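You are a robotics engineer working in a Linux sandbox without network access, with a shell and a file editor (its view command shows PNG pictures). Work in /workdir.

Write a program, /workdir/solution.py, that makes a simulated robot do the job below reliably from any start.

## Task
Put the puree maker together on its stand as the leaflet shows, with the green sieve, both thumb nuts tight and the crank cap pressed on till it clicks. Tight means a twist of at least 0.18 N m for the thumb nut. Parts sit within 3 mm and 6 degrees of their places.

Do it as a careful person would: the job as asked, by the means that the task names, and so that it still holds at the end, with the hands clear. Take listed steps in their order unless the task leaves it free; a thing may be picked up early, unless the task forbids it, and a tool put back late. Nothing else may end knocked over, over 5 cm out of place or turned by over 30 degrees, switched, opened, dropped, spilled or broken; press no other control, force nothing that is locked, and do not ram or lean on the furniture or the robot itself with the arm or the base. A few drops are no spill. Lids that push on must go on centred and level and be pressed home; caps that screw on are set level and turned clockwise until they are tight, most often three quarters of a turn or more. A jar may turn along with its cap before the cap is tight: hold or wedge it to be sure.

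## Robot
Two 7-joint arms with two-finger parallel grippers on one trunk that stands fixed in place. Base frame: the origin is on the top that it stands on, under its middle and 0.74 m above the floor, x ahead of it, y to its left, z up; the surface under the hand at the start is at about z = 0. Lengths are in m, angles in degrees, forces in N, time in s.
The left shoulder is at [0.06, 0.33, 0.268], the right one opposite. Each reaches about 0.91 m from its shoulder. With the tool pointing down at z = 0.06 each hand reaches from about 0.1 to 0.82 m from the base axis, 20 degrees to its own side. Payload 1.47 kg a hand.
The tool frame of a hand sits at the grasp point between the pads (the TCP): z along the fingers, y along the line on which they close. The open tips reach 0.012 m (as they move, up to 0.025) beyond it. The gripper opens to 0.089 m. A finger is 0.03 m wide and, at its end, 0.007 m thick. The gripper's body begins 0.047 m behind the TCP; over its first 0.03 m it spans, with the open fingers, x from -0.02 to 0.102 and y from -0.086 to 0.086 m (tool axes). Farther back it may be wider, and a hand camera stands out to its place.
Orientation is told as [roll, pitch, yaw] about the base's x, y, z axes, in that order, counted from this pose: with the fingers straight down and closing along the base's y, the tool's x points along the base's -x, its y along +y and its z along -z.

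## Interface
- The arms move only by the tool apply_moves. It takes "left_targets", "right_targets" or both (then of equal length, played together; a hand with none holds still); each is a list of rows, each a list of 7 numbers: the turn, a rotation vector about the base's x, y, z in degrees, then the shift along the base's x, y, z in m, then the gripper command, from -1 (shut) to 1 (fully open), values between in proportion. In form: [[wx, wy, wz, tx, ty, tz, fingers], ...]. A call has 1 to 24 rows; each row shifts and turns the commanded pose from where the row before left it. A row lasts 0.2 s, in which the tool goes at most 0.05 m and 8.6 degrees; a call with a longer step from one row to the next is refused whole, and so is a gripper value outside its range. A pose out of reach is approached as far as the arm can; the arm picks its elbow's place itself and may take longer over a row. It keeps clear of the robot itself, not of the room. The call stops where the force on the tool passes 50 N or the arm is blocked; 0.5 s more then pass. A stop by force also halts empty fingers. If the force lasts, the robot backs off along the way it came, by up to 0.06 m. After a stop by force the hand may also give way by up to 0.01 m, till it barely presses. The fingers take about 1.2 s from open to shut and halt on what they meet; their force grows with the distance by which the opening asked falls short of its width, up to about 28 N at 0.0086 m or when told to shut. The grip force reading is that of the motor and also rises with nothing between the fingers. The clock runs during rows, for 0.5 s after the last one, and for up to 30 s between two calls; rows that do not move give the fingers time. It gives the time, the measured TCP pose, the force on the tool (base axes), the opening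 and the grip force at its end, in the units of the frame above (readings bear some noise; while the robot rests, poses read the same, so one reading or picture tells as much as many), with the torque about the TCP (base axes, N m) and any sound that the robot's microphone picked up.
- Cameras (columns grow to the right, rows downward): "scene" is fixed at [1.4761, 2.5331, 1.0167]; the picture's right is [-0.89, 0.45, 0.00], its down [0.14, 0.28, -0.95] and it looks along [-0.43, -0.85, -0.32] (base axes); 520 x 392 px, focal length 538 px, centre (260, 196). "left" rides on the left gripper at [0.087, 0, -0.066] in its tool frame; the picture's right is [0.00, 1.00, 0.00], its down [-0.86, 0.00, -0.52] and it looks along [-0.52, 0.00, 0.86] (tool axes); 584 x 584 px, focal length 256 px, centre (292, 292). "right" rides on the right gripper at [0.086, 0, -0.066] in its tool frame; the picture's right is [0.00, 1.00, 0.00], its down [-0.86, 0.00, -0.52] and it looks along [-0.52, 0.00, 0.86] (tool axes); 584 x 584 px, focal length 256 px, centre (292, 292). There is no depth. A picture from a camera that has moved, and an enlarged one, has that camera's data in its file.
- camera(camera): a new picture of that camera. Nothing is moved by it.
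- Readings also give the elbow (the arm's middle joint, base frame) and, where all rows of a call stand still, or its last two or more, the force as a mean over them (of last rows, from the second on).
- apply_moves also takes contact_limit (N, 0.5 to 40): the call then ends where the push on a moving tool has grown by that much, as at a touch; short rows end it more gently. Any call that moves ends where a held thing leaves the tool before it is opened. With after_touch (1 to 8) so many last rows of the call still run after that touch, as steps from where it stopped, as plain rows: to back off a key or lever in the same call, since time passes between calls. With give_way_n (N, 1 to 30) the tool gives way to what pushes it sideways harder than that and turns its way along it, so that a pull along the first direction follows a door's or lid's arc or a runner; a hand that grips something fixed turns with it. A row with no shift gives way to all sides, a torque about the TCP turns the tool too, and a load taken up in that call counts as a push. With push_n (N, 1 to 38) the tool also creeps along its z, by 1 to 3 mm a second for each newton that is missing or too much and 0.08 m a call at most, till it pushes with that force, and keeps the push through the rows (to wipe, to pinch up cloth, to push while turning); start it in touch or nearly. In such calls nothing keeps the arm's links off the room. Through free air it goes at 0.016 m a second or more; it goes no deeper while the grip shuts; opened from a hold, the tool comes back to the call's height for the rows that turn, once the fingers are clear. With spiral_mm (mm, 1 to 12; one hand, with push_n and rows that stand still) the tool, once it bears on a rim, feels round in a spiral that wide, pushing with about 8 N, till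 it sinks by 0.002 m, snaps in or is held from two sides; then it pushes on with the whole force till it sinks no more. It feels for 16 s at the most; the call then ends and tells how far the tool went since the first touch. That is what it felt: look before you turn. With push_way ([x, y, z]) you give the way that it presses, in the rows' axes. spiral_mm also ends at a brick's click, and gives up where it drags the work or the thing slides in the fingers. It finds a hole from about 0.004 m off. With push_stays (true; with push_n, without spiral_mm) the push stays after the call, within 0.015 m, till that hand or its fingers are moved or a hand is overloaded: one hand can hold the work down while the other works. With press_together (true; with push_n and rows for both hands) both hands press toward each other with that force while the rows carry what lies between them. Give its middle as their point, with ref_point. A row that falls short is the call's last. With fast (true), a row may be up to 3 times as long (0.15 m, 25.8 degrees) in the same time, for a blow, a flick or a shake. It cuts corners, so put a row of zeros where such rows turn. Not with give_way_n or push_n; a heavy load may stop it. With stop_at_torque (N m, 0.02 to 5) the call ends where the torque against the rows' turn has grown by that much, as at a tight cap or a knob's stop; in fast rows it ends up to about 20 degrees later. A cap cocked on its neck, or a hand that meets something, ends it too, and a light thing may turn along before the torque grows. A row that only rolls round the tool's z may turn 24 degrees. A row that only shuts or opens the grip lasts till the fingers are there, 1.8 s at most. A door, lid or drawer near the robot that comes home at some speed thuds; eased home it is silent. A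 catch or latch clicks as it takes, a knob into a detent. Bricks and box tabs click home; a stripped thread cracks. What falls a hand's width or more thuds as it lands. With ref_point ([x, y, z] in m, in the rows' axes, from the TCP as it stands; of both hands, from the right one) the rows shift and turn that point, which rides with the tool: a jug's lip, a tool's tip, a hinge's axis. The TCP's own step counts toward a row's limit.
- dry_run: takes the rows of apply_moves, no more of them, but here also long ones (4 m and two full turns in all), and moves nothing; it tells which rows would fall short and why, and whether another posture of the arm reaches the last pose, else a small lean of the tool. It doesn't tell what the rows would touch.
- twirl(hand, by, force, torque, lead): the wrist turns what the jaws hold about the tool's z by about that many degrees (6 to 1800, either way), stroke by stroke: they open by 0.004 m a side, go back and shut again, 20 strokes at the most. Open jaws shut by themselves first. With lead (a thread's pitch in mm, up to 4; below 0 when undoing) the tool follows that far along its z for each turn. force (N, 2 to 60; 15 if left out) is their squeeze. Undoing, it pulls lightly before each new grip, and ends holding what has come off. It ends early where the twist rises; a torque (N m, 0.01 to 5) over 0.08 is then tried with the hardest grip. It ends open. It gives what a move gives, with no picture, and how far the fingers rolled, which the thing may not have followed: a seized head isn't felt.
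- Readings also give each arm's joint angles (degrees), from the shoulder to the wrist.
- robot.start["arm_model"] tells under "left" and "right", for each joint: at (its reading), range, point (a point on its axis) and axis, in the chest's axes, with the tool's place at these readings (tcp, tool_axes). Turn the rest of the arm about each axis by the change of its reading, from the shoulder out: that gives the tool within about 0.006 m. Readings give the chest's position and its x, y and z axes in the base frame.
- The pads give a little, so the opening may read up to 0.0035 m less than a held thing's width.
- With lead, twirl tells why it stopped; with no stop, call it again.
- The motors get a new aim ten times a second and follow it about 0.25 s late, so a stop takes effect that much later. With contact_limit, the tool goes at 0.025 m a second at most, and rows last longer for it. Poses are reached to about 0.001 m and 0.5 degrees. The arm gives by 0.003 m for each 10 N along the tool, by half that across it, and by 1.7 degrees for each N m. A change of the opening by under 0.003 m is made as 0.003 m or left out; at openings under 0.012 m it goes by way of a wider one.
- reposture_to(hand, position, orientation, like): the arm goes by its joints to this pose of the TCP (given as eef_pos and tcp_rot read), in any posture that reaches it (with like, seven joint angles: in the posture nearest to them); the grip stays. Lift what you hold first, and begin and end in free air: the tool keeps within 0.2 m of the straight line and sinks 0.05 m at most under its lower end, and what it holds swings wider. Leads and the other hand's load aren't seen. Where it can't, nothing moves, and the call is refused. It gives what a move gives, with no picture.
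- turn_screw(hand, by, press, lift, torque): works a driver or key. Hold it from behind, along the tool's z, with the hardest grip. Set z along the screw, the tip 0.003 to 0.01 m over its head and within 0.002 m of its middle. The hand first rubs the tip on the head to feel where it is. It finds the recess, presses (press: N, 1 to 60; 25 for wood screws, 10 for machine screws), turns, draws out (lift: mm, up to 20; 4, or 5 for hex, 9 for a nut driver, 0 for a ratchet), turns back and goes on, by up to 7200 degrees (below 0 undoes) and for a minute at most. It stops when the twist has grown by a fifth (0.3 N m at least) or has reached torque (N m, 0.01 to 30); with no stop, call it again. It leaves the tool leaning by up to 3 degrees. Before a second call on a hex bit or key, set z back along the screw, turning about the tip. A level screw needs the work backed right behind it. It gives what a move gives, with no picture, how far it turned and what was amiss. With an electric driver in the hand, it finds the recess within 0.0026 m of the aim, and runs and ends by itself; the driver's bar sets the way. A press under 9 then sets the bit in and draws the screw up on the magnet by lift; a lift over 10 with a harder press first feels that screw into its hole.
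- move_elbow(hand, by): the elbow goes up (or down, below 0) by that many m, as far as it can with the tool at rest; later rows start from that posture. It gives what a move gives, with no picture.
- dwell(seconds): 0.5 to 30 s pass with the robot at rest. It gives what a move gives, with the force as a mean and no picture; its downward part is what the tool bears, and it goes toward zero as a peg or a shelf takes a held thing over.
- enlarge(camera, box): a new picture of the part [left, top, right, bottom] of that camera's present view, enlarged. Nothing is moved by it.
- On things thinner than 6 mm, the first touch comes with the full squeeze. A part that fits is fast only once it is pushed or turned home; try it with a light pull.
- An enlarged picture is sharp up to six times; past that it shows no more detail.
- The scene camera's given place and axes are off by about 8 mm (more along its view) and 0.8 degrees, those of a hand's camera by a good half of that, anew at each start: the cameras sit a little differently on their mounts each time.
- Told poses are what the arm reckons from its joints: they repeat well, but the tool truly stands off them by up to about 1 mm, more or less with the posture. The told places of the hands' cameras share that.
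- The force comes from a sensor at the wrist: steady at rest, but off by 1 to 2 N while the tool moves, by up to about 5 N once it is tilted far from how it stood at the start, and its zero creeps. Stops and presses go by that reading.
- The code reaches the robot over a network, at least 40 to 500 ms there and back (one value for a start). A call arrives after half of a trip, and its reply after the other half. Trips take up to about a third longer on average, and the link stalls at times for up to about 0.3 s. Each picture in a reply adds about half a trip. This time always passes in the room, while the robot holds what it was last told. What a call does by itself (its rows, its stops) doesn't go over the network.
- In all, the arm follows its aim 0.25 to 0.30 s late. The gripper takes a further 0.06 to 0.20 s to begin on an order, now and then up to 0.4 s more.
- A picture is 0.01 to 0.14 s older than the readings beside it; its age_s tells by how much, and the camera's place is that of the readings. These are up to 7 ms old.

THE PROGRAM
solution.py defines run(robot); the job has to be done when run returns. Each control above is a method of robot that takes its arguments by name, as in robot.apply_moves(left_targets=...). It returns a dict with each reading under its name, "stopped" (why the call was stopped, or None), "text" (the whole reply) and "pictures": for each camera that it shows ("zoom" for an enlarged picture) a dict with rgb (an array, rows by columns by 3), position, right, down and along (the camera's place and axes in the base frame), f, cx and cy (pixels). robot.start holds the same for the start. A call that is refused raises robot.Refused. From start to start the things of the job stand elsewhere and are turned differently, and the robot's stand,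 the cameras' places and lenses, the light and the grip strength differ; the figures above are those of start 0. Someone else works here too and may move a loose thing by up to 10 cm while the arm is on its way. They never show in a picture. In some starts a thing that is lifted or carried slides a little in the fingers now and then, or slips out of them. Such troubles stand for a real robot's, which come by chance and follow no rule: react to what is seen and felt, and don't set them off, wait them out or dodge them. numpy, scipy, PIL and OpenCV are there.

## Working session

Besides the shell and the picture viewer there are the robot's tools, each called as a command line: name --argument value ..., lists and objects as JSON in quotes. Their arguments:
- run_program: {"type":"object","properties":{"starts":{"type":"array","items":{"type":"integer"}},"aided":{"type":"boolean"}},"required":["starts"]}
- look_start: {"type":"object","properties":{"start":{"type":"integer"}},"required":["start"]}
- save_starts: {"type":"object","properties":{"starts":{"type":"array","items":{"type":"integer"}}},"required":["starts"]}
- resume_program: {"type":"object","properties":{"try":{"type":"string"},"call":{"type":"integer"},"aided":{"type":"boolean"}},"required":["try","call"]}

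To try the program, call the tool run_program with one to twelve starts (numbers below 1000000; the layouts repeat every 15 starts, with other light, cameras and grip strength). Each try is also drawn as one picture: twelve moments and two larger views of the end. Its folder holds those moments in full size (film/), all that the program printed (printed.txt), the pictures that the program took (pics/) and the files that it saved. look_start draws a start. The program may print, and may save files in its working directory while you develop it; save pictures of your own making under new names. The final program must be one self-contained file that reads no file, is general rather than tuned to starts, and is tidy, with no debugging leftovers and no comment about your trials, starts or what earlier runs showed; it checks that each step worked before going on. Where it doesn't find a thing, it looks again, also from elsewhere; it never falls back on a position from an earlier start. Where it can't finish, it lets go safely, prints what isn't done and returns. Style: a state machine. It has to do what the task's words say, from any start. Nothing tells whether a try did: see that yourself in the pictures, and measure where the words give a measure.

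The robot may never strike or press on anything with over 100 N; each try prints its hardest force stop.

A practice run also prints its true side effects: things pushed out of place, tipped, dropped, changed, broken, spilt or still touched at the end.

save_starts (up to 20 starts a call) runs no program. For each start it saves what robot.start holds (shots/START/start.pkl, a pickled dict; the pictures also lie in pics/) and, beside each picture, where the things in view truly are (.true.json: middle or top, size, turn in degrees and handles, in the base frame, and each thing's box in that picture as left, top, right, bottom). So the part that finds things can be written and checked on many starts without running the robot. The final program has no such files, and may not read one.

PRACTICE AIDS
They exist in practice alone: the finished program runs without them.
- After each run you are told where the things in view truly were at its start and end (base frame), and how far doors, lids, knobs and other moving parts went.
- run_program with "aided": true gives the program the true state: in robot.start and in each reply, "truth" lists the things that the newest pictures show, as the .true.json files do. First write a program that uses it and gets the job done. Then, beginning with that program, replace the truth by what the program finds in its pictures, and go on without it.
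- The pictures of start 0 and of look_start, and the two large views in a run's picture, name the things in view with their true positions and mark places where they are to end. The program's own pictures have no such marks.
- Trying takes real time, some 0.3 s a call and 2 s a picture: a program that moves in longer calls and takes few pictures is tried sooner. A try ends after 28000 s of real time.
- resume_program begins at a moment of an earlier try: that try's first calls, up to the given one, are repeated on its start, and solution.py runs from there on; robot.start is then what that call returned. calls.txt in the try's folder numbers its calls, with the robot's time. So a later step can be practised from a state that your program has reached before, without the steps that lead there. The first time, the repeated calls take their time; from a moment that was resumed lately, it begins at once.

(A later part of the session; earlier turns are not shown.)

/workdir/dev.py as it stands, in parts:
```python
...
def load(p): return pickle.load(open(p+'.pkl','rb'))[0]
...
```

View /workdir/tmp/a.png

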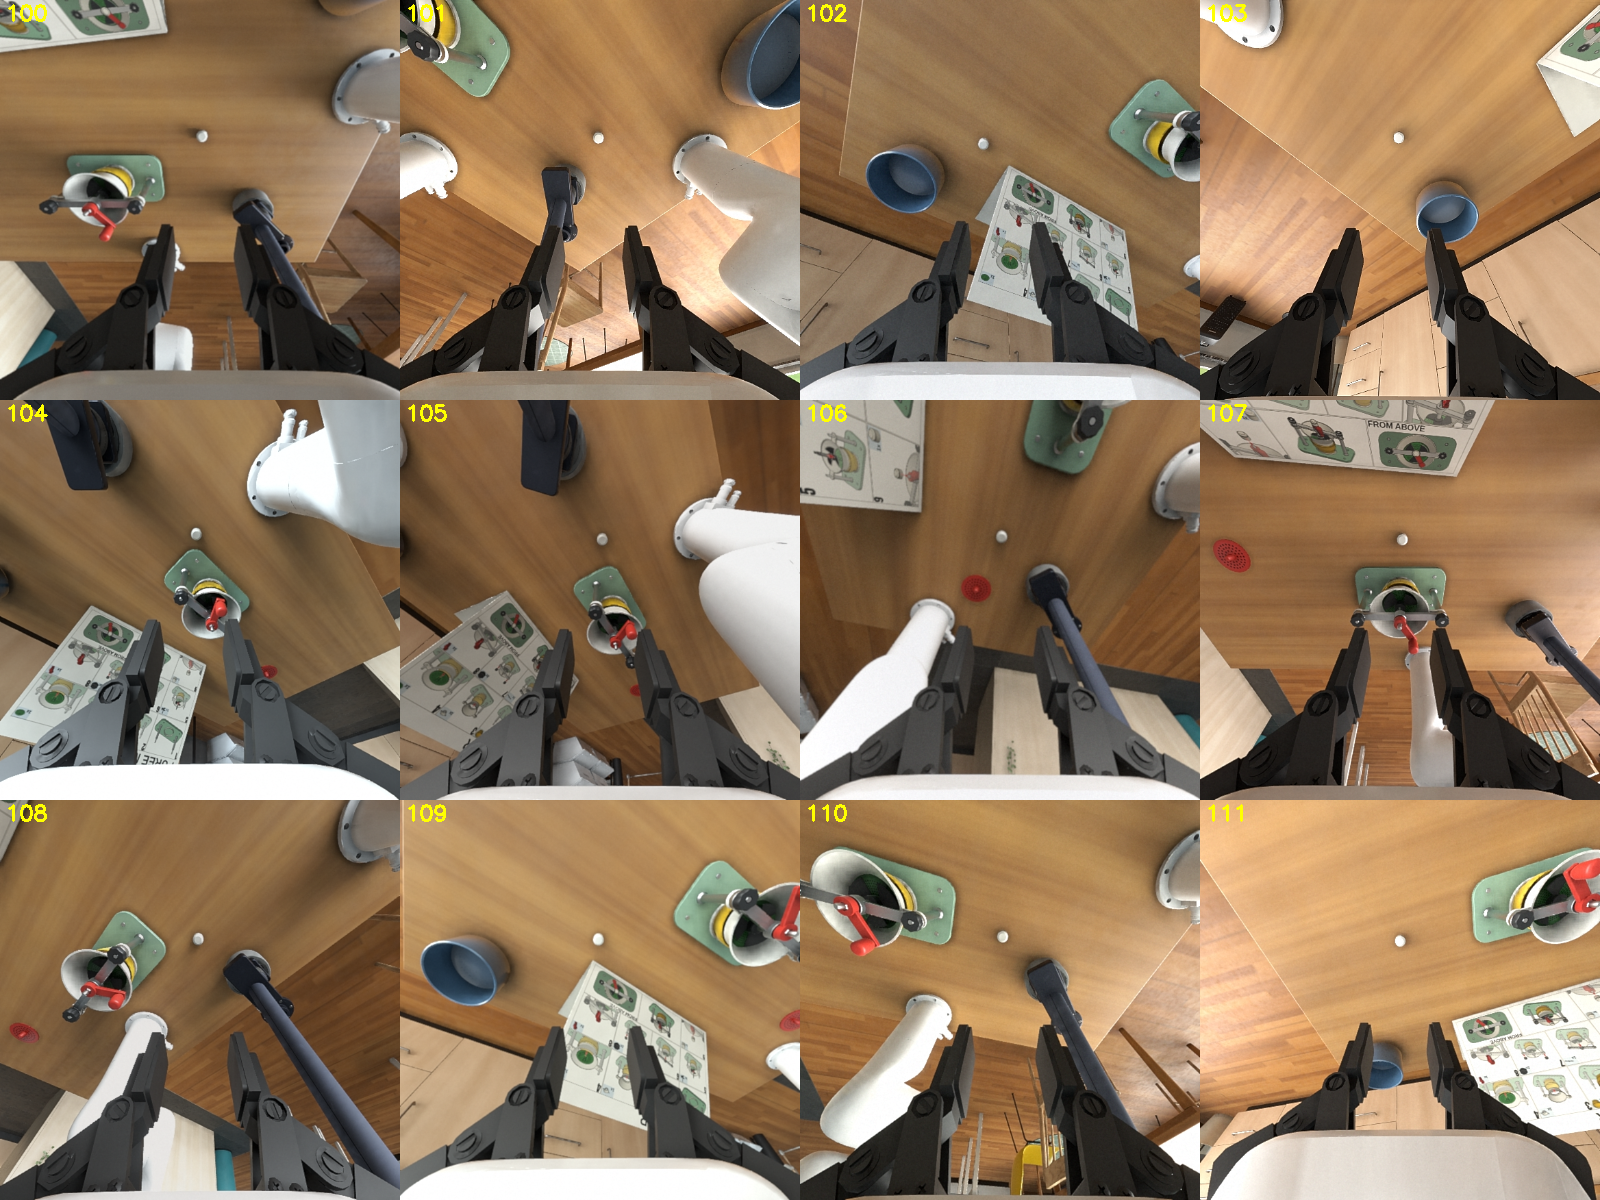

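run_program --starts '[105,112,113,114,115,116,117,118,119,120,121,122]' --aided true

```text
start 105: the program ran to its end; ended at 909 s after 372 calls; force stops 0; side effects: none; picture: runs/024_start105/film.png
truly, at the start (base frame, m): puree bowl middle [0.314, 0.38, 0.026], turned -173.0 degrees; puree hopper middle [0.495, 0.289, 0.025], turned -141.0 degrees; fine sieve middle [0.417, 0.519, 0.009], turned -38.0 degrees; puree paddle middle [0.209, 0.256, 0.044], turned 144.0 degrees; bridge bar middle [0.276, -0.131, 0.008], turned -47.0 degrees; puree crank middle [0.057, 0.093, 0.02], turned 144.0 degrees; thumb nut middle [0.299, 0.061, 0.009], turned -39.0 degrees; thumb nut middle [0.175, 0.153, 0.009], turned -40.0 degrees; leaflet middle [0.555, -0.036, 0.133], turned -141.0 degrees; coarse sieve middle [0.661, 0.421, 0.009], turned -135.0 degrees
truly, at the end (base frame, m): puree bowl middle [0.309, 0.195, 0.038], turned 157.0 degrees; puree hopper middle [0.308, 0.194, 0.093], turned -135.0 degrees; fine sieve middle [0.308, 0.195, 0.08], turned -98.0 degrees; puree paddle middle [0.31, 0.196, 0.118], turned 105.0 degrees; bridge bar middle [0.308, 0.194, 0.126], turned 45.0 degrees; puree crank middle [0.282, 0.202, 0.156], turned 165.0 degrees; thumb nut middle [0.247, 0.134, 0.134], turned -43.0 degrees; crank cap middle [0.308, 0.195, 0.16], turned 20.0 degrees
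The puree maker is assembled.

start 112: the program ran to its end; ended at 1004 s after 393 calls; force stops 0; side effects: none; picture: runs/024_start112/film.png
truly, at the start (base frame, m): puree bowl middle [0.018, -0.194, 0.026], turned -23.0 degrees; puree hopper middle [0.24, -0.024, 0.025], turned 57.0 degrees; fine sieve middle [0.105, 0.05, 0.009], turned 44.0 degrees; puree paddle middle [0.225, -0.414, 0.044], turned -24.0 degrees; bridge bar middle [0.59, -0.508, 0.008], turned -60.0 degrees; puree crank middle [0.302, -0.472, 0.02], turned -129.0 degrees; thumb nut middle [0.243, -0.267, 0.009], turned 132.0 degrees; thumb nut middle [0.373, -0.348, 0.009], turned -179.0 degrees; crank cap middle [0.426, -0.229, 0.01], turned 89.0 degrees; leaflet middle [0.609, -0.03, 0.133], turned -42.0 degrees
truly, at the end (base frame, m): puree bowl middle [0.301, -0.189, 0.042], turned -8.0 degrees; puree hopper middle [0.301, -0.187, 0.093], turned 135.0 degrees; fine sieve middle [0.301, -0.187, 0.08], turned 60.0 degrees; puree paddle middle [0.302, -0.186, 0.118], turned 75.0 degrees; bridge bar middle [0.301, -0.187, 0.126], turned -45.0 degrees; puree crank middle [0.293, -0.212, 0.156], turned -105.0 degrees; thumb nut middle [0.24, -0.127, 0.134], turned 140.0 degrees; thumb nut middle [0.361, -0.248, 0.134], turned 178.0 degrees; crank cap middle [0.3, -0.186, 0.16], turned 39.0 degrees
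The puree maker is assembled.

start 113: the program ran to its end; ended at 873 s after 312 calls; force stops 0; side effects: none; picture: runs/024_start113/film.png
truly, at the start (base frame, m): puree bowl middle [0.024, 0.21, 0.026], turned -93.0 degrees; puree hopper middle [0.258, 0.25, 0.025], turned 89.0 degrees; fine sieve middle [0.124, 0.48, 0.009], turned 11.0 degrees; puree paddle middle [0.241, -0.046, 0.044], turned -66.0 degrees; bridge bar middle [0.056, -0.205, 0.008], turned 5.0 degrees; puree crank middle [0.241, -0.193, 0.02], turned -92.0 degrees; thumb nut middle [0.147, -0.101, 0.009], turned -28.0 degrees; thumb nut middle [0.362, 0.055, 0.009], turned -121.0 degrees; crank cap middle [0.329, -0.189, 0.01], turned 99.0 degrees; stoneware crock middle [0.55, -0.345, 0.043], turned -90.0 degrees; coarse sieve middle [0.27, 0.515, 0.009], turned -90.0 degrees
truly, at the end (base frame, m): puree bowl middle [0.181, 0.105, 0.038], turned 12.0 degrees; puree hopper middle [0.179, 0.106, 0.093], turned 90.0 degrees; fine sieve middle [0.18, 0.105, 0.08], turned -68.0 degrees; puree paddle middle [0.179, 0.104, 0.118], turned -89.0 degrees; bridge bar middle [0.181, 0.106, 0.126], turned -90.0 degrees; puree crank middle [0.158, 0.092, 0.156], turned -149.0 degrees; thumb nut middle [0.18, 0.19, 0.134], turned -68.0 degrees; thumb nut middle [0.18, 0.02, 0.134], turned -163.0 degrees; crank cap middle [0.181, 0.105, 0.16], turned 100.0 degrees
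The puree maker is assembled.

start 114: the program ran to its end; ended at 1062 s after 473 calls; force stops 0; side effects: none; picture: runs/024_start114/film.png
truly, at the start (base frame, m): puree bowl middle [0.271, 0.357, 0.026], turned -111.0 degrees; puree hopper middle [0.52, 0.219, 0.025], turned -134.0 degrees; fine sieve middle [0.43, 0.538, 0.009], turned 97.0 degrees; puree paddle middle [0.206, -0.066, 0.044], turned -91.0 degrees; bridge bar middle [0.342, -0.072, 0.008], turned 58.0 degrees; puree crank middle [0.177, 0.228, 0.02], turned 57.0 degrees; thumb nut middle [0.371, 0.105, 0.009], turned 117.0 degrees; leaflet middle [0.595, -0.032, 0.133], turned -134.0 degrees; coarse sieve middle [0.661, 0.421, 0.009], turned -135.0 degrees
truly, at the end (base frame, m): puree bowl middle [0.308, 0.193, 0.038], turned -156.0 degrees; puree hopper middle [0.308, 0.194, 0.093], turned 45.0 degrees; fine sieve middle [0.308, 0.195, 0.08], turned 54.0 degrees; puree paddle middle [0.308, 0.193, 0.118], turned -11.0 degrees; bridge bar middle [0.307, 0.195, 0.126], turned 45.0 degrees; puree crank middle [0.282, 0.2, 0.156], turned 169.0 degrees; crank cap middle [0.308, 0.195, 0.16], turned 10.0 degrees
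The puree maker is assembled.

start 115: the program ran to its end; ended at 817 s after 314 calls; force stops 0; side effects: none; picture: runs/024_start115/film.png
truly, at the start (base frame, m): puree bowl middle [0.281, 0.401, 0.026], turned 26.0 degrees; puree hopper middle [0.517, 0.293, 0.025], turned -24.0 degrees; fine sieve middle [0.603, 0.534, 0.009], turned 86.0 degrees; puree paddle middle [0.177, 0.114, 0.045], turned -31.0 degrees; bridge bar middle [0.167, -0.182, 0.008], turned -13.0 degrees; puree crank middle [0.384, 0.035, 0.02], turned 77.0 degrees; thumb nut middle [0.347, 0.101, 0.009], turned 102.0 degrees; thumb nut middle [0.087, -0.066, 0.009], turned 85.0 degrees; crank cap middle [0.232, -0.035, 0.01], turned 179.0 degrees; leaflet middle [0.607, -0.016, 0.133], turned -130.0 degrees
truly, at the end (base frame, m): puree bowl middle [0.309, 0.195, 0.038], turned -18.0 degrees; puree hopper middle [0.308, 0.195, 0.093], turned 45.0 degrees; fine sieve middle [0.308, 0.194, 0.08], turned 40.0 degrees; puree paddle middle [0.308, 0.192, 0.118], turned -15.0 degrees; bridge bar middle [0.307, 0.194, 0.126], turned 45.0 degrees; puree crank middle [0.282, 0.201, 0.156], turned 165.0 degrees; thumb nut middle [0.368, 0.255, 0.134], turned 115.0 degrees; thumb nut middle [0.247, 0.134, 0.134], turned 3.0 degrees; crank cap middle [0.308, 0.194, 0.16], turned -153.0 degrees
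The puree maker is assembled.

start 116: the program ran to its end; ended at 1021 s after 359 calls; force stops 0; side effects: none; picture: runs/024_start116/film.png
truly, at the start (base frame, m): puree bowl middle [0.434, 0.118, 0.026], turned -146.0 degrees; puree hopper middle [0.545, 0.264, 0.025], turned -131.0 degrees; fine sieve middle [0.345, 0.397, 0.009], turned 51.0 degrees; puree paddle middle [0.331, 0.02, 0.044], turned 34.0 degrees; bridge bar middle [0.024, 0.139, 0.008], turned -22.0 degrees; puree crank middle [0.138, 0.062, 0.02], turned -151.0 degrees; thumb nut middle [0.199, -0.157, 0.009], turned 94.0 degrees; thumb nut middle [0.189, 0.287, 0.009], turned -158.0 degrees; crank cap middle [0.115, -0.083, 0.01], turned -94.0 degrees; leaflet middle [0.609, 0.007, 0.133], turned -127.0 degrees
truly, at the end (base frame, m): puree bowl middle [0.308, 0.196, 0.038], turned -131.0 degrees; puree hopper middle [0.308, 0.195, 0.093], turned 45.0 degrees; fine sieve middle [0.309, 0.194, 0.08], turned 6.0 degrees; puree paddle middle [0.31, 0.196, 0.118], turned 106.0 degrees; bridge bar middle [0.308, 0.195, 0.126], turned 45.0 degrees; puree crank middle [0.21, 0.187, 0.02], turned -26.0 degrees; thumb nut middle [0.247, 0.134, 0.134], turned 83.0 degrees; thumb nut middle [0.368, 0.255, 0.134], turned -75.0 degrees; crank cap middle [0.115, -0.083, 0.01], turned -94.0 degrees
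The crank slipped out of the fingers.
The crank was not found.
Not done: crank, crank cap.

start 117: the program ran to its end; ended at 981 s after 415 calls; force stops 0; side effects: none; picture: runs/024_start117/film.png
truly, at the start (base frame, m): puree bowl middle [0.171, -0.224, 0.026], turned -139.0 degrees; puree hopper middle [0.277, -0.023, 0.025], turned 75.0 degrees; fine sieve middle [0.091, -0.11, 0.009], turned -56.0 degrees; puree paddle middle [0.488, -0.23, 0.044], turned 4.0 degrees; bridge bar middle [0.382, -0.445, 0.008], turned 128.0 degrees; puree crank middle [0.597, -0.309, 0.02], turned 166.0 degrees; thumb nut middle [0.415, -0.159, 0.009], turned -42.0 degrees; thumb nut middle [0.311, -0.312, 0.009], turned 122.0 degrees; crank cap middle [0.697, -0.269, 0.01], turned 32.0 degrees; leaflet middle [0.569, 0.013, 0.133], turned -44.0 degrees
truly, at the end (base frame, m): puree bowl middle [0.302, -0.188, 0.038], turned -112.0 degrees; puree hopper middle [0.3, -0.187, 0.093], turned 135.0 degrees; fine sieve middle [0.3, -0.187, 0.08], turned -56.0 degrees; puree paddle middle [0.302, -0.187, 0.118], turned 75.0 degrees; bridge bar middle [0.3, -0.188, 0.126], turned 135.0 degrees; puree crank middle [0.293, -0.213, 0.156], turned -106.0 degrees; thumb nut middle [0.24, -0.127, 0.134], turned -39.0 degrees; thumb nut middle [0.361, -0.248, 0.134], turned 170.0 degrees; crank cap middle [0.3, -0.188, 0.16], turned 63.0 degrees
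The puree maker is assembled.

start 118: the program ran to its end; ended at 853 s after 334 calls; force stops 0; side effects: none; picture: runs/024_start118/film.png
truly, at the start (base frame, m): puree bowl middle [0.093, 0.167, 0.026], turned 174.0 degrees; puree hopper middle [0.353, 0.301, 0.025], turned -87.0 degrees; fine sieve middle [0.213, 0.404, 0.009], turned 91.0 degrees; puree paddle middle [0.312, -0.139, 0.044], turned 149.0 degrees; bridge bar middle [0.179, -0.118, 0.008], turned 80.0 degrees; puree crank middle [0.396, 0.124, 0.02], turned -33.0 degrees; thumb nut middle [0.077, -0.087, 0.009], turned -70.0 degrees; thumb nut middle [0.46, -0.139, 0.009], turned -78.0 degrees; crank cap middle [0.394, -0.303, 0.01], turned 91.0 degrees; leaflet middle [0.572, 0.185, 0.133], turned -89.0 degrees
truly, at the end (base frame, m): puree bowl middle [0.231, 0.105, 0.038], turned -141.0 degrees; puree hopper middle [0.23, 0.105, 0.093], turned -90.0 degrees; fine sieve middle [0.231, 0.105, 0.08], turned 61.0 degrees; puree paddle middle [0.23, 0.107, 0.118], turned 152.0 degrees; bridge bar middle [0.23, 0.105, 0.126], turned 90.0 degrees; puree crank middle [0.207, 0.091, 0.156], turned -148.0 degrees; thumb nut middle [0.23, 0.19, 0.134], turned -100.0 degrees; thumb nut middle [0.23, 0.02, 0.134], turned -103.0 degrees; crank cap middle [0.23, 0.105, 0.16], turned 153.0 degrees
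The green sieve slipped out of the fingers.
The puree maker is assembled.

start 119: the program ran to its end; ended at 1197 s after 528 calls; force stops 0; side effects: none; picture: runs/024_start119/film.png
truly, at the start (base frame, m): puree bowl middle [0.375, 0.413, 0.026], turned -156.0 degrees; puree hopper middle [0.551, 0.262, 0.025], turned -132.0 degrees; fine sieve middle [0.46, 0.523, 0.009], turned -10.0 degrees; puree paddle middle [0.181, -0.155, 0.044], turned -133.0 degrees; bridge bar middle [0.117, -0.024, 0.008], turned 43.0 degrees; puree crank middle [0.325, 0.041, 0.02], turned -63.0 degrees; thumb nut middle [0.264, 0.306, 0.009], turned 9.0 degrees; thumb nut middle [0.397, 0.134, 0.009], turned 10.0 degrees; crank cap middle [0.157, 0.164, 0.01], turned -20.0 degrees; leaflet middle [0.555, -0.033, 0.133], turned -129.0 degrees
truly, at the end (base frame, m): puree bowl middle [0.309, 0.194, 0.038], turned 158.0 degrees; puree hopper middle [0.308, 0.194, 0.093], turned 45.0 degrees; fine sieve middle [0.308, 0.194, 0.08], turned -69.0 degrees; puree paddle middle [0.306, 0.195, 0.118], turned -135.0 degrees; bridge bar middle [0.308, 0.194, 0.126], turned 45.0 degrees; puree crank middle [0.157, 0.133, 0.012], turned -176.0 degrees; thumb nut middle [0.247, 0.134, 0.134], turned -10.0 degrees; thumb nut middle [0.368, 0.255, 0.134], turned 27.0 degrees; crank cap middle [0.18, 0.02, 0.01], turned 25.0 degrees
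The hopper slipped out of the fingers.
The crank slipped out of the fingers.
Too many tries at the crank.
Not done: crank, crank cap.

start 120: the program ran to its end; ended at 949 s after 400 calls; force stops 0; side effects: none; picture: runs/024_start120/film.png
truly, at the start (base frame, m): puree bowl middle [0.314, 0.38, 0.026], turned -173.0 degrees; puree hopper middle [0.495, 0.289, 0.025], turned -141.0 degrees; fine sieve middle [0.417, 0.519, 0.009], turned -38.0 degrees; puree paddle middle [0.209, 0.256, 0.044], turned 144.0 degrees; bridge bar middle [0.276, -0.131, 0.008], turned -47.0 degrees; puree crank middle [0.057, 0.093, 0.02], turned 144.0 degrees; thumb nut middle [0.299, 0.061, 0.009], turned -39.0 degrees; thumb nut middle [0.175, 0.153, 0.009], turned -40.0 degrees; crank cap middle [0.135, 0.118, 0.01], turned 51.0 degrees; leaflet middle [0.555, -0.036, 0.133], turned -141.0 degrees; coarse sieve middle [0.661, 0.421, 0.009], turned -135.0 degrees
truly, at the end (base frame, m): puree bowl middle [0.309, 0.194, 0.038], turned 142.0 degrees; puree hopper middle [0.308, 0.195, 0.093], turned -135.0 degrees; fine sieve middle [0.308, 0.194, 0.08], turned -97.0 degrees; puree paddle middle [0.309, 0.196, 0.118], turned 106.0 degrees; bridge bar middle [0.307, 0.195, 0.126], turned 45.0 degrees; puree crank middle [0.282, 0.201, 0.156], turned 166.0 degrees; thumb nut middle [0.368, 0.255, 0.134], turned -24.0 degrees; thumb nut middle [0.247, 0.134, 0.134], turned -70.0 degrees; crank cap middle [0.308, 0.195, 0.16], turned 22.0 degrees
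The puree maker is assembled.

start 121: the program ran to its end; ended at 857 s after 333 calls; force stops 0; side effects: none; picture: runs/024_start121/film.png
truly, at the start (base frame, m): puree bowl middle [0.104, -0.128, 0.026], turned 87.0 degrees; puree hopper middle [0.287, -0.029, 0.025], turned -115.0 degrees; fine sieve middle [0.223, -0.292, 0.009], turned 65.0 degrees; puree paddle middle [0.456, -0.222, 0.044], turned -158.0 degrees; bridge bar middle [0.459, -0.451, 0.008], turned -79.0 degrees; puree crank middle [0.539, -0.302, 0.02], turned -128.0 degrees; thumb nut middle [0.633, -0.351, 0.009], turned 162.0 degrees; thumb nut middle [0.445, -0.075, 0.009], turned -76.0 degrees; crank cap middle [0.395, -0.135, 0.01], turned 54.0 degrees; leaflet middle [0.503, 0.08, 0.133], turned -45.0 degrees
truly, at the end (base frame, m): puree bowl middle [0.301, -0.187, 0.038], turned 43.0 degrees; puree hopper middle [0.3, -0.188, 0.093], turned -45.0 degrees; fine sieve middle [0.3, -0.188, 0.08], turned 80.0 degrees; puree paddle middle [0.299, -0.186, 0.118], turned -166.0 degrees; bridge bar middle [0.3, -0.187, 0.126], turned -45.0 degrees; puree crank middle [0.293, -0.213, 0.156], turned -106.0 degrees; thumb nut middle [0.361, -0.247, 0.134], turned 169.0 degrees; thumb nut middle [0.24, -0.127, 0.134], turned -117.0 degrees; crank cap middle [0.3, -0.188, 0.16], turned 59.0 degrees
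The puree maker is assembled.

start 122: the program ran to its end; ended at 420 s after 201 calls; force stops 0; side effects: none; picture: runs/024_start122/film.png
truly, at the start (base frame, m): puree bowl middle [0.336, 0.438, 0.026], turned -8.0 degrees; puree hopper middle [0.526, 0.31, 0.025], turned -124.0 degrees; fine sieve middle [0.473, 0.505, 0.009], turned -8.0 degrees; puree paddle middle [0.266, 0.02, 0.044], turned 32.0 degrees; bridge bar middle [0.093, 0.021, 0.008], turned -44.0 degrees; puree crank middle [0.159, 0.17, 0.02], turned -155.0 degrees; thumb nut middle [0.282, -0.165, 0.009], turned 80.0 degrees; thumb nut middle [0.353, 0.049, 0.009], turned 89.0 degrees; crank cap middle [0.398, 0.098, 0.01], turned 150.0 degrees; leaflet middle [0.628, 0.006, 0.133], turned -139.0 degrees
truly, at the end (base frame, m): puree bowl middle [0.307, 0.193, 0.038], turned -67.0 degrees; puree hopper middle [0.31, 0.185, 0.091], turned 44.0 degrees; fine sieve middle [0.473, 0.505, 0.009], turned -8.0 degrees; puree paddle middle [0.266, 0.02, 0.044], turned 32.0 degrees; bridge bar middle [0.093, 0.021, 0.008], turned -44.0 degrees; puree crank middle [0.159, 0.17, 0.02], turned -155.0 degrees; thumb nut middle [0.282, -0.165, 0.009], turned 80.0 degrees; thumb nut middle [0.353, 0.049, 0.009], turned 89.0 degrees; crank cap middle [0.398, 0.098, 0.01], turned 150.0 degrees
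The hopper was not found.
Not done: hopper, green sieve, paddle, bridge bar, first thumb nut, second thumb nut, crank, crank cap.
```

```bash
cd /workdir; cat lg.sh; ./lg.sh 024_112 . | head -60 | cut -c1-220
```

```text
#!/bin/bash
# lg.sh run [from-pattern]
f=runs/${1/_/_start}/log.txt
sed -n "/${2:-cal right}/,\$p" $f | sed 's/stopped in row [0-9]* (\w* hand)://; s/; the commanded pose is now the measured one//; s/(1 is at the shoulder)//; s/it sank and bears again, or is held from two sides/sank/; s/ tool went since the first touch//' | awk '/\* dry/{n++; if(n>2) next} !/\* dry/{n=0} {print}' | cut -c1-${3:-210}
33s c19 v6 leaflet 4.7
50s c28 v10 cal right [0.52 -1.1 4.5 3.3 -8.6 -3.0] [300.6 -185.6 0.00] -45.0 0.84
79s c43 v14 cal left [0.07 -4.0 2.9 -8.2 -1.8 -1.5] [300.9 -187.8 0.00] -45.0 0.85
79s c43 v14 missing () early (first thumb nut, crank cap)
107s c48 v15 FIRST THUMB NUT left cost 5.3 aside 0 [-76 43 4 89 -3 48 65] [-49 48 -1 80 1 52 85] ()
107s c49 v15    * dry left hand would fall short: row 1, 2, 3, 4 (row 1: the arm would meet the other arm; short by 0.238 m and 2.0 degrees; no clear posture reaches the last pose fr
107s c49 v15   shun pick
116s c52 v16 FIRST THUMB NUT left cost 5.2 aside 0 [-73 43 0 88 0 49 -120] [-49 48 -1 80 1 52 -140] ()
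116s c53 v16    * dry left hand would fall short: row 1, 2, 3, 4 (row 1: the arm would meet the other arm; short by 0.131 m and 1.0 degrees; another posture of the arm reaches the la
116s c53 v16   shun pick
133s c60 v17 FIRST THUMB NUT right cost 7.6 aside 13 [28 -19 -5 173 -11 39 -15] [-6 17 0 129 -2 46 -5] ()
138s c64 v18   hover [-0.24 -0.18] -6.4 0.90
144s c67 v19   down [-0.32 0.21] -0.63 0.88
147s c70 v20   held 0.0289 0.78 [0.03 1.1 -0.32] [0.04 -0.35 0.83] 4
153s c72 v20   carried True 0.0500 [6 -4 -6 -1 2 4 -2]
153s c73 v21   held 0.0289 0.71 [0.04 0.00 -0.04] [0.01 -0.06 0.10] 4
156s c75 v21   touch [-0.39 -0.06 0.62] [-0.50 0.10 0.50]
167s c83 v23 CRANK CAP right cost 11.7 aside 24 [-2 21 12 125 7 57 20] [-2 30 6 108 5 64 15] ()
171s c87 v24   hover [-1.1 2.8] 0.00 0.97
177s c90 v25   down [-0.37 0.11] 0.0000 0.68
181s c93 v26   held 0.0228 0.41 [-0.22 1.0 -0.05] [0.09 -0.09 0.02] 8
186s c95 v26   carried True 0.0500 [-5 -3 6 0 -2 3 2]
186s c96 v27   held 0.0228 0.60 [0.02 -0.09 -0.02] [0.29 -0.48 -0.17] 8
189s c98 v27   touch [0.18 0.15 0.31] [-0.30 -0.10 0.80]
218s c112 v29 BOWL left cost 2.4  0 [-27 33 -61 128 39 35 -70] [-45 24 -14 115 -4 37 -25] ()
222s c116 v30   hover [-0.25 0.26] -0.0000 0.94
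228s c119 v31   down [-0.94 0.28] -0.0000 0.77
231s c122 v32   held 0.0061 0.93 [-2.0 -0.17 -0.15] [-0.19 -0.36 0.46] 2
238s c124 v32   carried True 0.0300 [52 15 -66 -11 39 29 -29]
238s c125 v33   held 0.0061 1.00 [-0.87 -0.40 -0.39] [-0.28 0.51 0.43] 2
243s c127 v33   touch [0.50 -0.52 5.5] [-0.20 -0.40 -0.30]
248s c128 v33    * apply_moves  sank {'the left': [-0.0025, 0.0028, -0.0053]}
250s c129 v33   SPIRAL [-1.8 1.9 -0.84] [0.10 -0.30 0.90]
253s c132 v34   check [-0.75 -3.2 2.2] [-3.6 0.55 -0.0000] 0.64
276s c142 v35 HOPPER right cost 0.90  0 [33 6 3 142 36 49 -50] [23 8 14 125 -6 76 -95] ()
280s c146 v36   hover [-0.75 0.06] 0.17 0.77
286s c149 v37   down [-0.10 -0.21] 0.13 0.59
289s c152 v38   held 0.0048 0.72 [-0.17 0.51 0.30] [-0.28 0.33 1.8] 4
296s c154 v38   carried True 0.0500 [19 -8 -19 -8 1 16 -4]
296s c155 v39   held 0.0048 0.79 [-0.72 -0.32 0.14] [0.07 -0.27 -0.14] 4
301s c157 v39   touch [1.4 -0.77 29.4] [-0.40 -0.70 -0.20]
307s c158 v39    * apply_moves  sank {'the right': [-0.0002, -0.002, -0.0212]}
308s c159 v39   SPIRAL [1.1 -2.4 5.8] [-0.30 0.00 2.2]
311s c161 v40   held 0.0044 0.73 [-3.7 -1.5 2.1] [1.0 -4.2 -0.52] 22
315s c163 v40   touch [1.4 0.29 29.0] [0.30 -0.20 0.80]
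321s c164 v40    * apply_moves  sank {'the right': [0.001, 0.0005, -0.0111]}
322s c165 v40   SPIRAL [2.9 0.29 18.0] [0.40 0.60 2.6]
325s c167 v41   held 0.0044 0.88 [-0.51 -0.18 -0.15] [0.08 -0.44 0.09] 4
329s c169 v41   touch [1.3 -0.36 28.6] [-0.40 -0.30 0.80]
333s c170 v41    * apply_moves  sank {'the right': [0.0003, 0.0004, -0.0042]}
334s c171 v41   SPIRAL [1.8 0.34 24.0] [0.00 0.40 1.5]
336s c172 v41   put back
336s c173 v42   held 0.0044 0.88 [-0.37 -0.08 -0.14] [0.06 -0.39 0.01] 4
344s c175 v42   carried True 0.17 [0 -8 -1 0 -4 6 6]
344s c176 v43   held 0.0048 0.77 [0.12 0.42 0.01] [-0.03 0.16 0.04] 4
347s c178 v43   touch [0.16 0.03 -1.3] [0.00 0.20 1.9]
365s c189 v45 HOPPER left cost 1.2  0 [-43 29 -8 108 -12 69 65] [1 25 -56 123 -12 33 -10] ()
369s c193 v46   hover [-0.03 0.07] 0.01 0.89
375s c196 v47   down [-0.30 -0.06] -0.18 0.70
378s c199 v48   held 0.0041 0.67 [-1.1 0.41 -0.26] [-0.39 -0.53 0.56] 22
```

```bash
cd /workdir && sed -n '/HOPPER/,$p' runs/024_start122/log.txt | cut -c1-220 | head -70
```

```text
146s c75 v22 HOPPER left cost 2.9  0 [91 28 -75 151 -1 10 -20] [-50 6 9 128 9 74 105] ()
150s c79 v23   hover [0.30 1.4] 0.55 0.60
156s c82 v24   down [0.54 3.7] 1.1 0.67
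160s c85 v25   held 0.0040 0.67 [0.82 -0.02 -0.09] [-0.17 -1.3 1.5] 22
171s c88 v25   carried True 0.03 [73 -9 -72 -9 -2 16 2]
171s c89 v26   held 0.0040 0.70 [0.63 -0.34 0.16] [0.07 0.43 -0.17] 4
176s c91 v26   touch [-0.33 1.6 25.6] [0.30 -0.70 0.90]
182s c92 v26    * apply_moves stopped in row 4 (left hand): it sank and bears again, or is held from two sides; the commanded pose is now the measured one {'the left tool went since the first touch': [0.0, 0.0003, -0.020
183s c93 v26   SPIRAL [-0.23 1.6 3.1] [-0.30 -1.6 3.0]
186s c95 v27   held 0.0040 0.53 [-4.1 0.14 -0.44] [-0.05 -3.9 -0.52] 22
190s c97 v27   touch [-0.59 1.7 23.9] [-0.20 -0.60 0.10]
196s c98 v27    * apply_moves stopped in row 4 (left hand): it sank and bears again, or is held from two sides; the commanded pose is now the measured one {'the left tool went since the first touch': [0.0, -0.0001, -0.01
197s c99 v27   SPIRAL [0.31 1.6 2.7] [-0.10 -1.6 2.6]
200s c102 v28   check [-0.91 -1.1 -0.04] [-0.13 -0.15 -1.0] 0.28
204s c105 v29   check [-1.3 0.03 -0.42] [-0.30 0.14 -2.5] 0.31
210s c108 v30   check [-0.87 -0.66 -1.1] [-0.17 -0.36 -1.8] 0.28
218s c111 v30   RETAKE [0.33 -0.80 -0.51] 0.0052
220s c112 v30   put back
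220s c113 v31   held 0.0044 0.35 [0.00 0.00 0.00] [0.00 0.00 0.00] 22
231s c116 v31   carried True 0.17 [-29 -26 23 -5 -55 19 38]
231s c117 v32   held 0.0044 0.39 [-1.6 1.2 2.7] [-0.69 -2.9 -1.5] 22
235s c119 v32   touch [-0.06 -0.46 -3.2] [-0.70 1.2 -2.0]
254s c130 v34 HOPPER left cost 3.4  0 [96 37 -74 148 26 16 145] [-50 6 9 128 9 74 -75] ()
258s c134 v35   hover [-0.16 1.3] 0.34 0.95
264s c137 v36   down [-1.2 2.0] 0.39 0.73
268s c140 v37   held 0.0036 0.76 [0.85 -0.27 -0.20] [0.12 1.6 4.6] 4
278s c143 v37   carried True 0.0300 [156 -5 -154 -10 -1 18 -1]
278s c144 v38   held 0.0032 0.78 [-0.16 -0.78 10.0] [0.35 -2.0 -1.6] 22
282s c146 v38   touch [-0.35 -0.36 30.2] [-0.40 -0.60 1.1]
290s c147 v38    * apply_moves stopped in row 4 (left hand): it sank and bears again, or is held from two sides; the commanded pose is now the measured one {'the left tool went since the first touch': [0.0039, -0.0047, -
292s c148 v38   SPIRAL [3.9 -5.1 -7.6] [1.3 -3.8 2.1]
295s c151 v39   check [1.6 -1.6 0.38] [0.03 -0.14 2.8] 0.19
299s c154 v40   check [0.83 -0.57 0.34] [-0.21 -0.16 3.6] 0.18
304s c157 v41   check [1.9 -0.14 0.85] [-0.16 0.13 3.3] 0.24
313s c160 v41   RETAKE [0.38 -0.36 0.36] 0.00
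318s c165 v42   search None
325s c167 v43   search None
330s c169 v44   search None
336s c171 v45   search None
342s c173 v46   search None
347s c175 v47   search None
353s c177 v48   search None
358s c179 v49   search None
364s c181 v50   search None
371s c184 v51   search None
376s c186 v52   search None
382s c188 v53   search None
387s c190 v54   search None
400s c194 v55   search None
405s c196 v56   search None
410s c198 v57   search None
416s c200 v58   search None
420s c201 v58 end
```

```bash
cd /workdir && cat rv.py | head -30; python3 rv.py 024_122 26 27 28 29 30 38 39 40 41; python3 - <<'E'
import pickle
for n in (25,26,27,28,30,37,38,39):
    d=pickle.load(open(f'/workdir/runs/024_start122/v/{n:03d}.pkl','rb'))
    for t in d['truth']:
        if 'hopper' in t['name']: print(n,t)
E
```

```text
from off import *
import sys
SH={t.name:t.shape for t in Scene([(0,0)]).things}
def P(x): return None if x is None else Pose(*x)
def rundir(r): return 'runs/'+r.replace('_','_start') if '_' in r else sorted(glob.glob(f'runs/{r}*'))[-1]
def getv(run,n):
    d=pickle.load(open(f'{rundir(run)}/v/{n:03d}.pkl','rb')); h=FH(d['side']); h.mount=P(d['mount']); h.gain=d['gain']; h.pose=P(d['tool']); h.width=d['width']; h.stand=P(d['stand'])
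    pic=dict(d['pic']); pic['rgb']=cv2.imread(f'{rundir(run)}/v/{n:03d}.png')[...,::-1].copy(); v=View(pic,h,d['limbs']); v.rgb=pic['rgb']; v.d=d; return v
def label(im,t): im=np.ascontiguousarray(im); cv2.putText(im,t,(4,18),0,.6,(255,0,255),2); return im
def sheet_(ims,cols=4,size=470,out='tmp/a.png'):
    ims=[cv2.resize(i,(size,size),interpolation=cv2.INTER_AREA) for i in ims]; save(out,vcat([hcat(ims[i:i+cols]) for i in range(0,len(ims),cols)]))
if __name__=='__main__':
    ims=[]
    for n in map(int,sys.argv[2:]):
        v=getv(sys.argv[1],abs(n)); im=v.rgb; d=v.d
        if n>0 and d['step']:
            pose=v.tool@P(d['held']) if d['held'] is not None and d['fn'][0] in('measure_held',) and v.width<.03 else P(d['things'][d['step']][0])
            if d['fn'][1]=='release': pose=P(d['goal'])
            if pose: im=draw(v,SH[d['step']],pose)
        ims.append(label(im,f"{abs(n)} {d['fn'][0][:7]} {d['fn'][1]}"))
    sheet_(ims,min(4,len(ims)),470 if len(ims)>3 else 584)
def scene_of(run,n):
    d=getv(run,n).d; sc=Scene([a.shoulder[:2] for a in ARMS.values()]); sc.leaflet=P(d['leaflet'])
    for t in sc.things: t.pose=P(d['things'][t.name][0])
    hands=[FH(k) for k in ARMS]
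    for h in hands: h.arm=ARMS[h.side]; h.stand=sc.stand.pose
    return sc,hands,next(s for s in STEPS if s.name==d['step'])
25 {'name': 'puree hopper', 'centre': [0.524, 0.31, 0.056], 'size': [0.196, 0.128, 0.05], 'yaw': -126.0, 'tilt': 1, 'foot_top_z': [0.029, 0.082]}
26 {'name': 'puree hopper', 'centre': [0.308, 0.19, 0.195], 'size': [0.196, 0.128, 0.05], 'yaw': 45.0, 'tilt': 0, 'foot_top_z': [0.169, 0.221]}
27 {'name': 'puree hopper', 'centre': [0.311, 0.191, 0.195], 'size': [0.196, 0.128, 0.05], 'yaw': 43.0, 'tilt': 4, 'foot_top_z': [0.162, 0.227]}
28 {'name': 'puree hopper', 'centre': [0.311, 0.196, 0.11], 'size': [0.196, 0.128, 0.05], 'yaw': 43.0, 'tilt': 11, 'foot_top_z': [0.064, 0.155]}
30 {'name': 'puree hopper', 'centre': [0.31, 0.196, 0.11], 'size': [0.196, 0.128, 0.05], 'yaw': 43.0, 'tilt': 11, 'foot_top_z': [0.062, 0.157]}
37 {'name': 'puree hopper', 'centre': [0.518, 0.307, 0.055], 'size': [0.196, 0.128, 0.05], 'yaw': -131.0, 'tilt': 1, 'foot_top_z': [0.027, 0.083]}
38 {'name': 'puree hopper', 'centre': [0.303, 0.194, 0.187], 'size': [0.196, 0.128, 0.05], 'yaw': 46.0, 'tilt': 1, 'foot_top_z': [0.161, 0.214]}
39 {'name': 'puree hopper', 'centre': [0.309, 0.179, 0.093], 'size': [0.196, 0.128, 0.05], 'yaw': 46.0, 'tilt': 5, 'foot_top_z': [0.062, 0.123]}
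```

View /workdir/tmp/a.png

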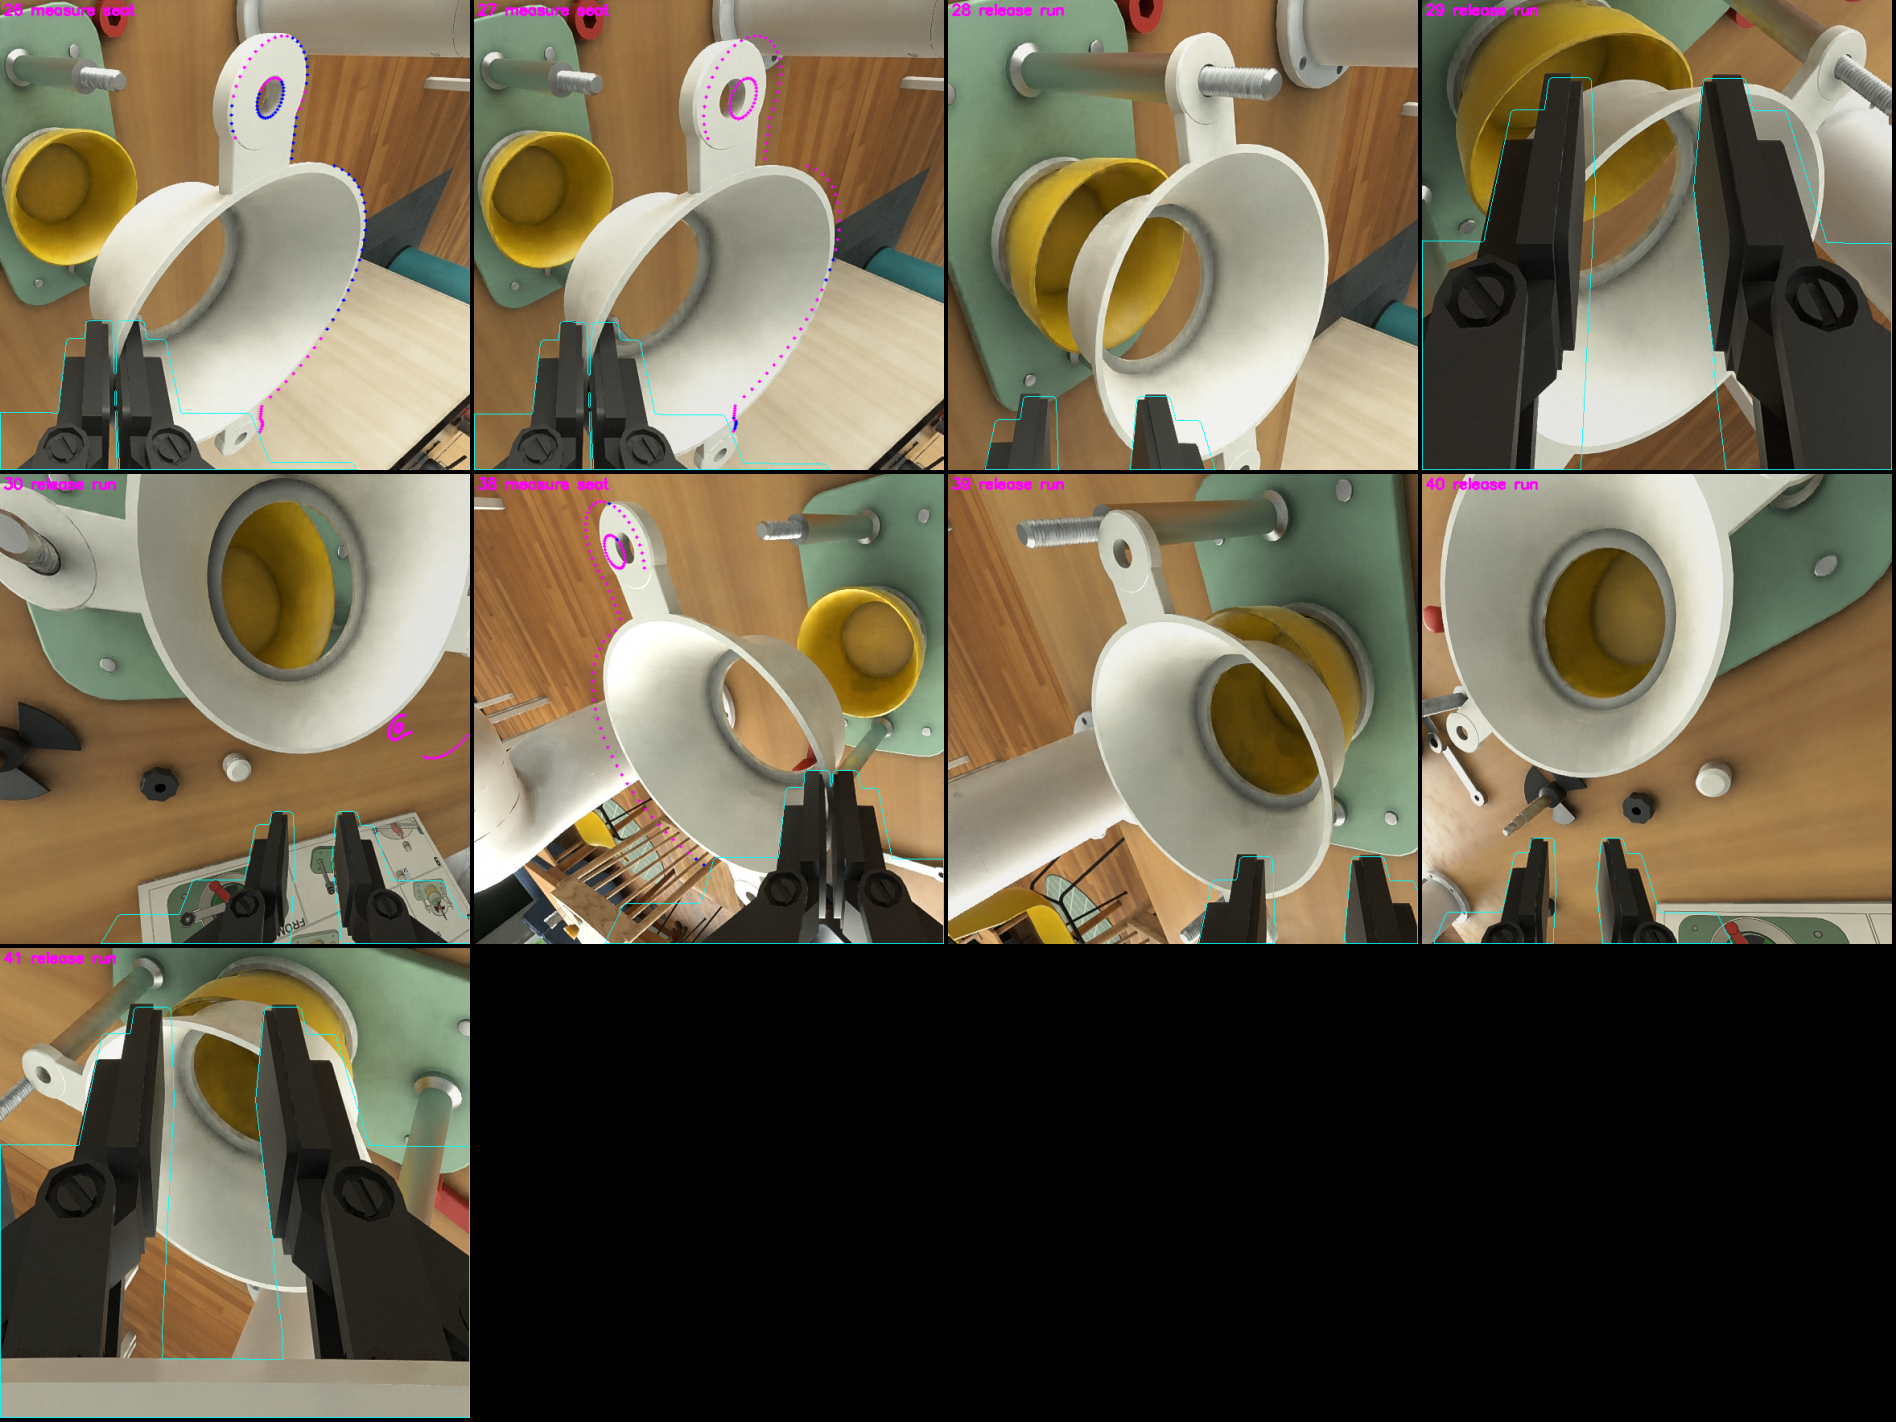

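```bash
cd /workdir && cat o25.py | head -40; cat off.py | head -60; python3 o25.py 021 024 HOPPER 2>&1 | cut -c1-200 | head -70
```

```text
from rv import *
import re
np.set_printoptions(precision=1)
rows=[]
for f in sorted(sum([glob.glob(f'runs/{r}_*/log.txt') for r in sys.argv[1].split(',')],[])):
    step='';fresh=0; run=f.split('/')[1].replace('_start','_'); L=open(f).read().split('\n')
    for i,l in enumerate(L):
        t=l.split(None,3)[3] if len(l.split())>3 else ''
        m=re.match(r'([A-Z ]+) (left|right) cost (\S+) (\S*)',t)
        if m: step=m[1]; aside=m[4] in('aside','FALLEN'); fresh=1; side=m[2]
        if t.startswith('put back'): aside=True
        x=[float(a) for a in re.findall(r'-?\d+\.?\d*',t)]
        if t.startswith('held'): held=x; n=int(l.split()[2][1:])
        if t.startswith('touch') and step==sys.argv[2] and not aside and fresh:
            fresh=0; v=getv(run,n); g=P(v.d['goal']); H=P(v.d['held']); tl=H.inverse()
            sp=[k for k in L[i+1:i+3] if 'SPIRAL' in k]; sp=np.array([float(a) for a in re.findall(r'-?\d+\.?\d*',sp[0].split('SPIRAL')[1])][:3]) if sp else None
            cam=np.sign((tl@Pose((.087,0,0))).p[0])
            rows.append((x[2]>2,int(run.split('_')[1])%15,f"{run:7s} L{int(run.split('_')[1])%15:<2d} {side[0]} way{deg(np.arctan2(tl.p[1],tl.p[0])):4.0f} cam{cam:+.0f} q{held[1]:.2f} n{held[-1]:.0f} touch{np.array(x[:3])@g.R} "+(f'sp{sp@g.R}' if sp is not None else '')))
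for r in sorted(rows): print(r[2])
# offline helpers on top of core
import pickle,json,glob,time
from core import *
from dev import hcat,vcat,save
np.set_printoptions(precision=4,suppress=True,linewidth=170)
_st=pickle.load(open('shots/0/start.pkl','rb')); ARMS={k:Arm(_st['arm_model'][k],_st['chest position']) for k in('left','right')}
class FH:
    def __init__(s,side): s.side=side; s.mount=Pose(); s.gain=np.ones(3,np.float32); s.q=None; s.shunned=[]; s.lens=Pose((.087,0,-.066)); s.arm=ARMS[side]
def mkview(pic,rd,h):
    h.pose=Pose(rd[h.side+'_eef_pos'],Rotation.from_euler('xyz',rd[h.side+'_tcp_rot'],degrees=True).as_matrix()@TOOL_DOWN); h.width=rd[h.side+'_width']
    h.q=rad(rd[h.side+'_joint angles'])
    limbs=np.concatenate([ARMS[k].limbs(rad(rd[k+'_joint angles'])*ARMS[k].sign) for k in ARMS]); v=View(pic,h,limbs); v.rgb=pic['rgb']; return v
def truth(s):
    T={}
    for f in glob.glob(f'shots/{s%15}/pics/000_*.true.json'):
        for t in json.load(open(f))['things']: T[(t['name'],tuple(t['centre']))]=t
    return list(T.values())
def draw(view,shape,pose,reach=0.0007,im=None):
    im=view.rgb.copy() if im is None else im
    m=view.open_part(); loc=view.camera.inverse()@pose
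    for c in cv2.findContours((m<.5).astype(np.uint8),cv2.RETR_LIST,cv2.CHAIN_APPROX_SIMPLE)[0]: cv2.polylines(im,[c],True,(0,255,255),1)
    pts,at,n,ok=view.edges(shape,loc,reach,m); px=view.pixels(loc(pts)); r=abs(((px-at)*n).sum(1))
    for p,a,o,e in zip(px,at,ok,r):
        cv2.circle(im,tuple(np.round(p*4).astype(int)),6,(0,0,255) if o and e<1.5+.0001*view.f/loc.p[2] else (255,0,255),-1,cv2.LINE_AA,2)
    return im
```

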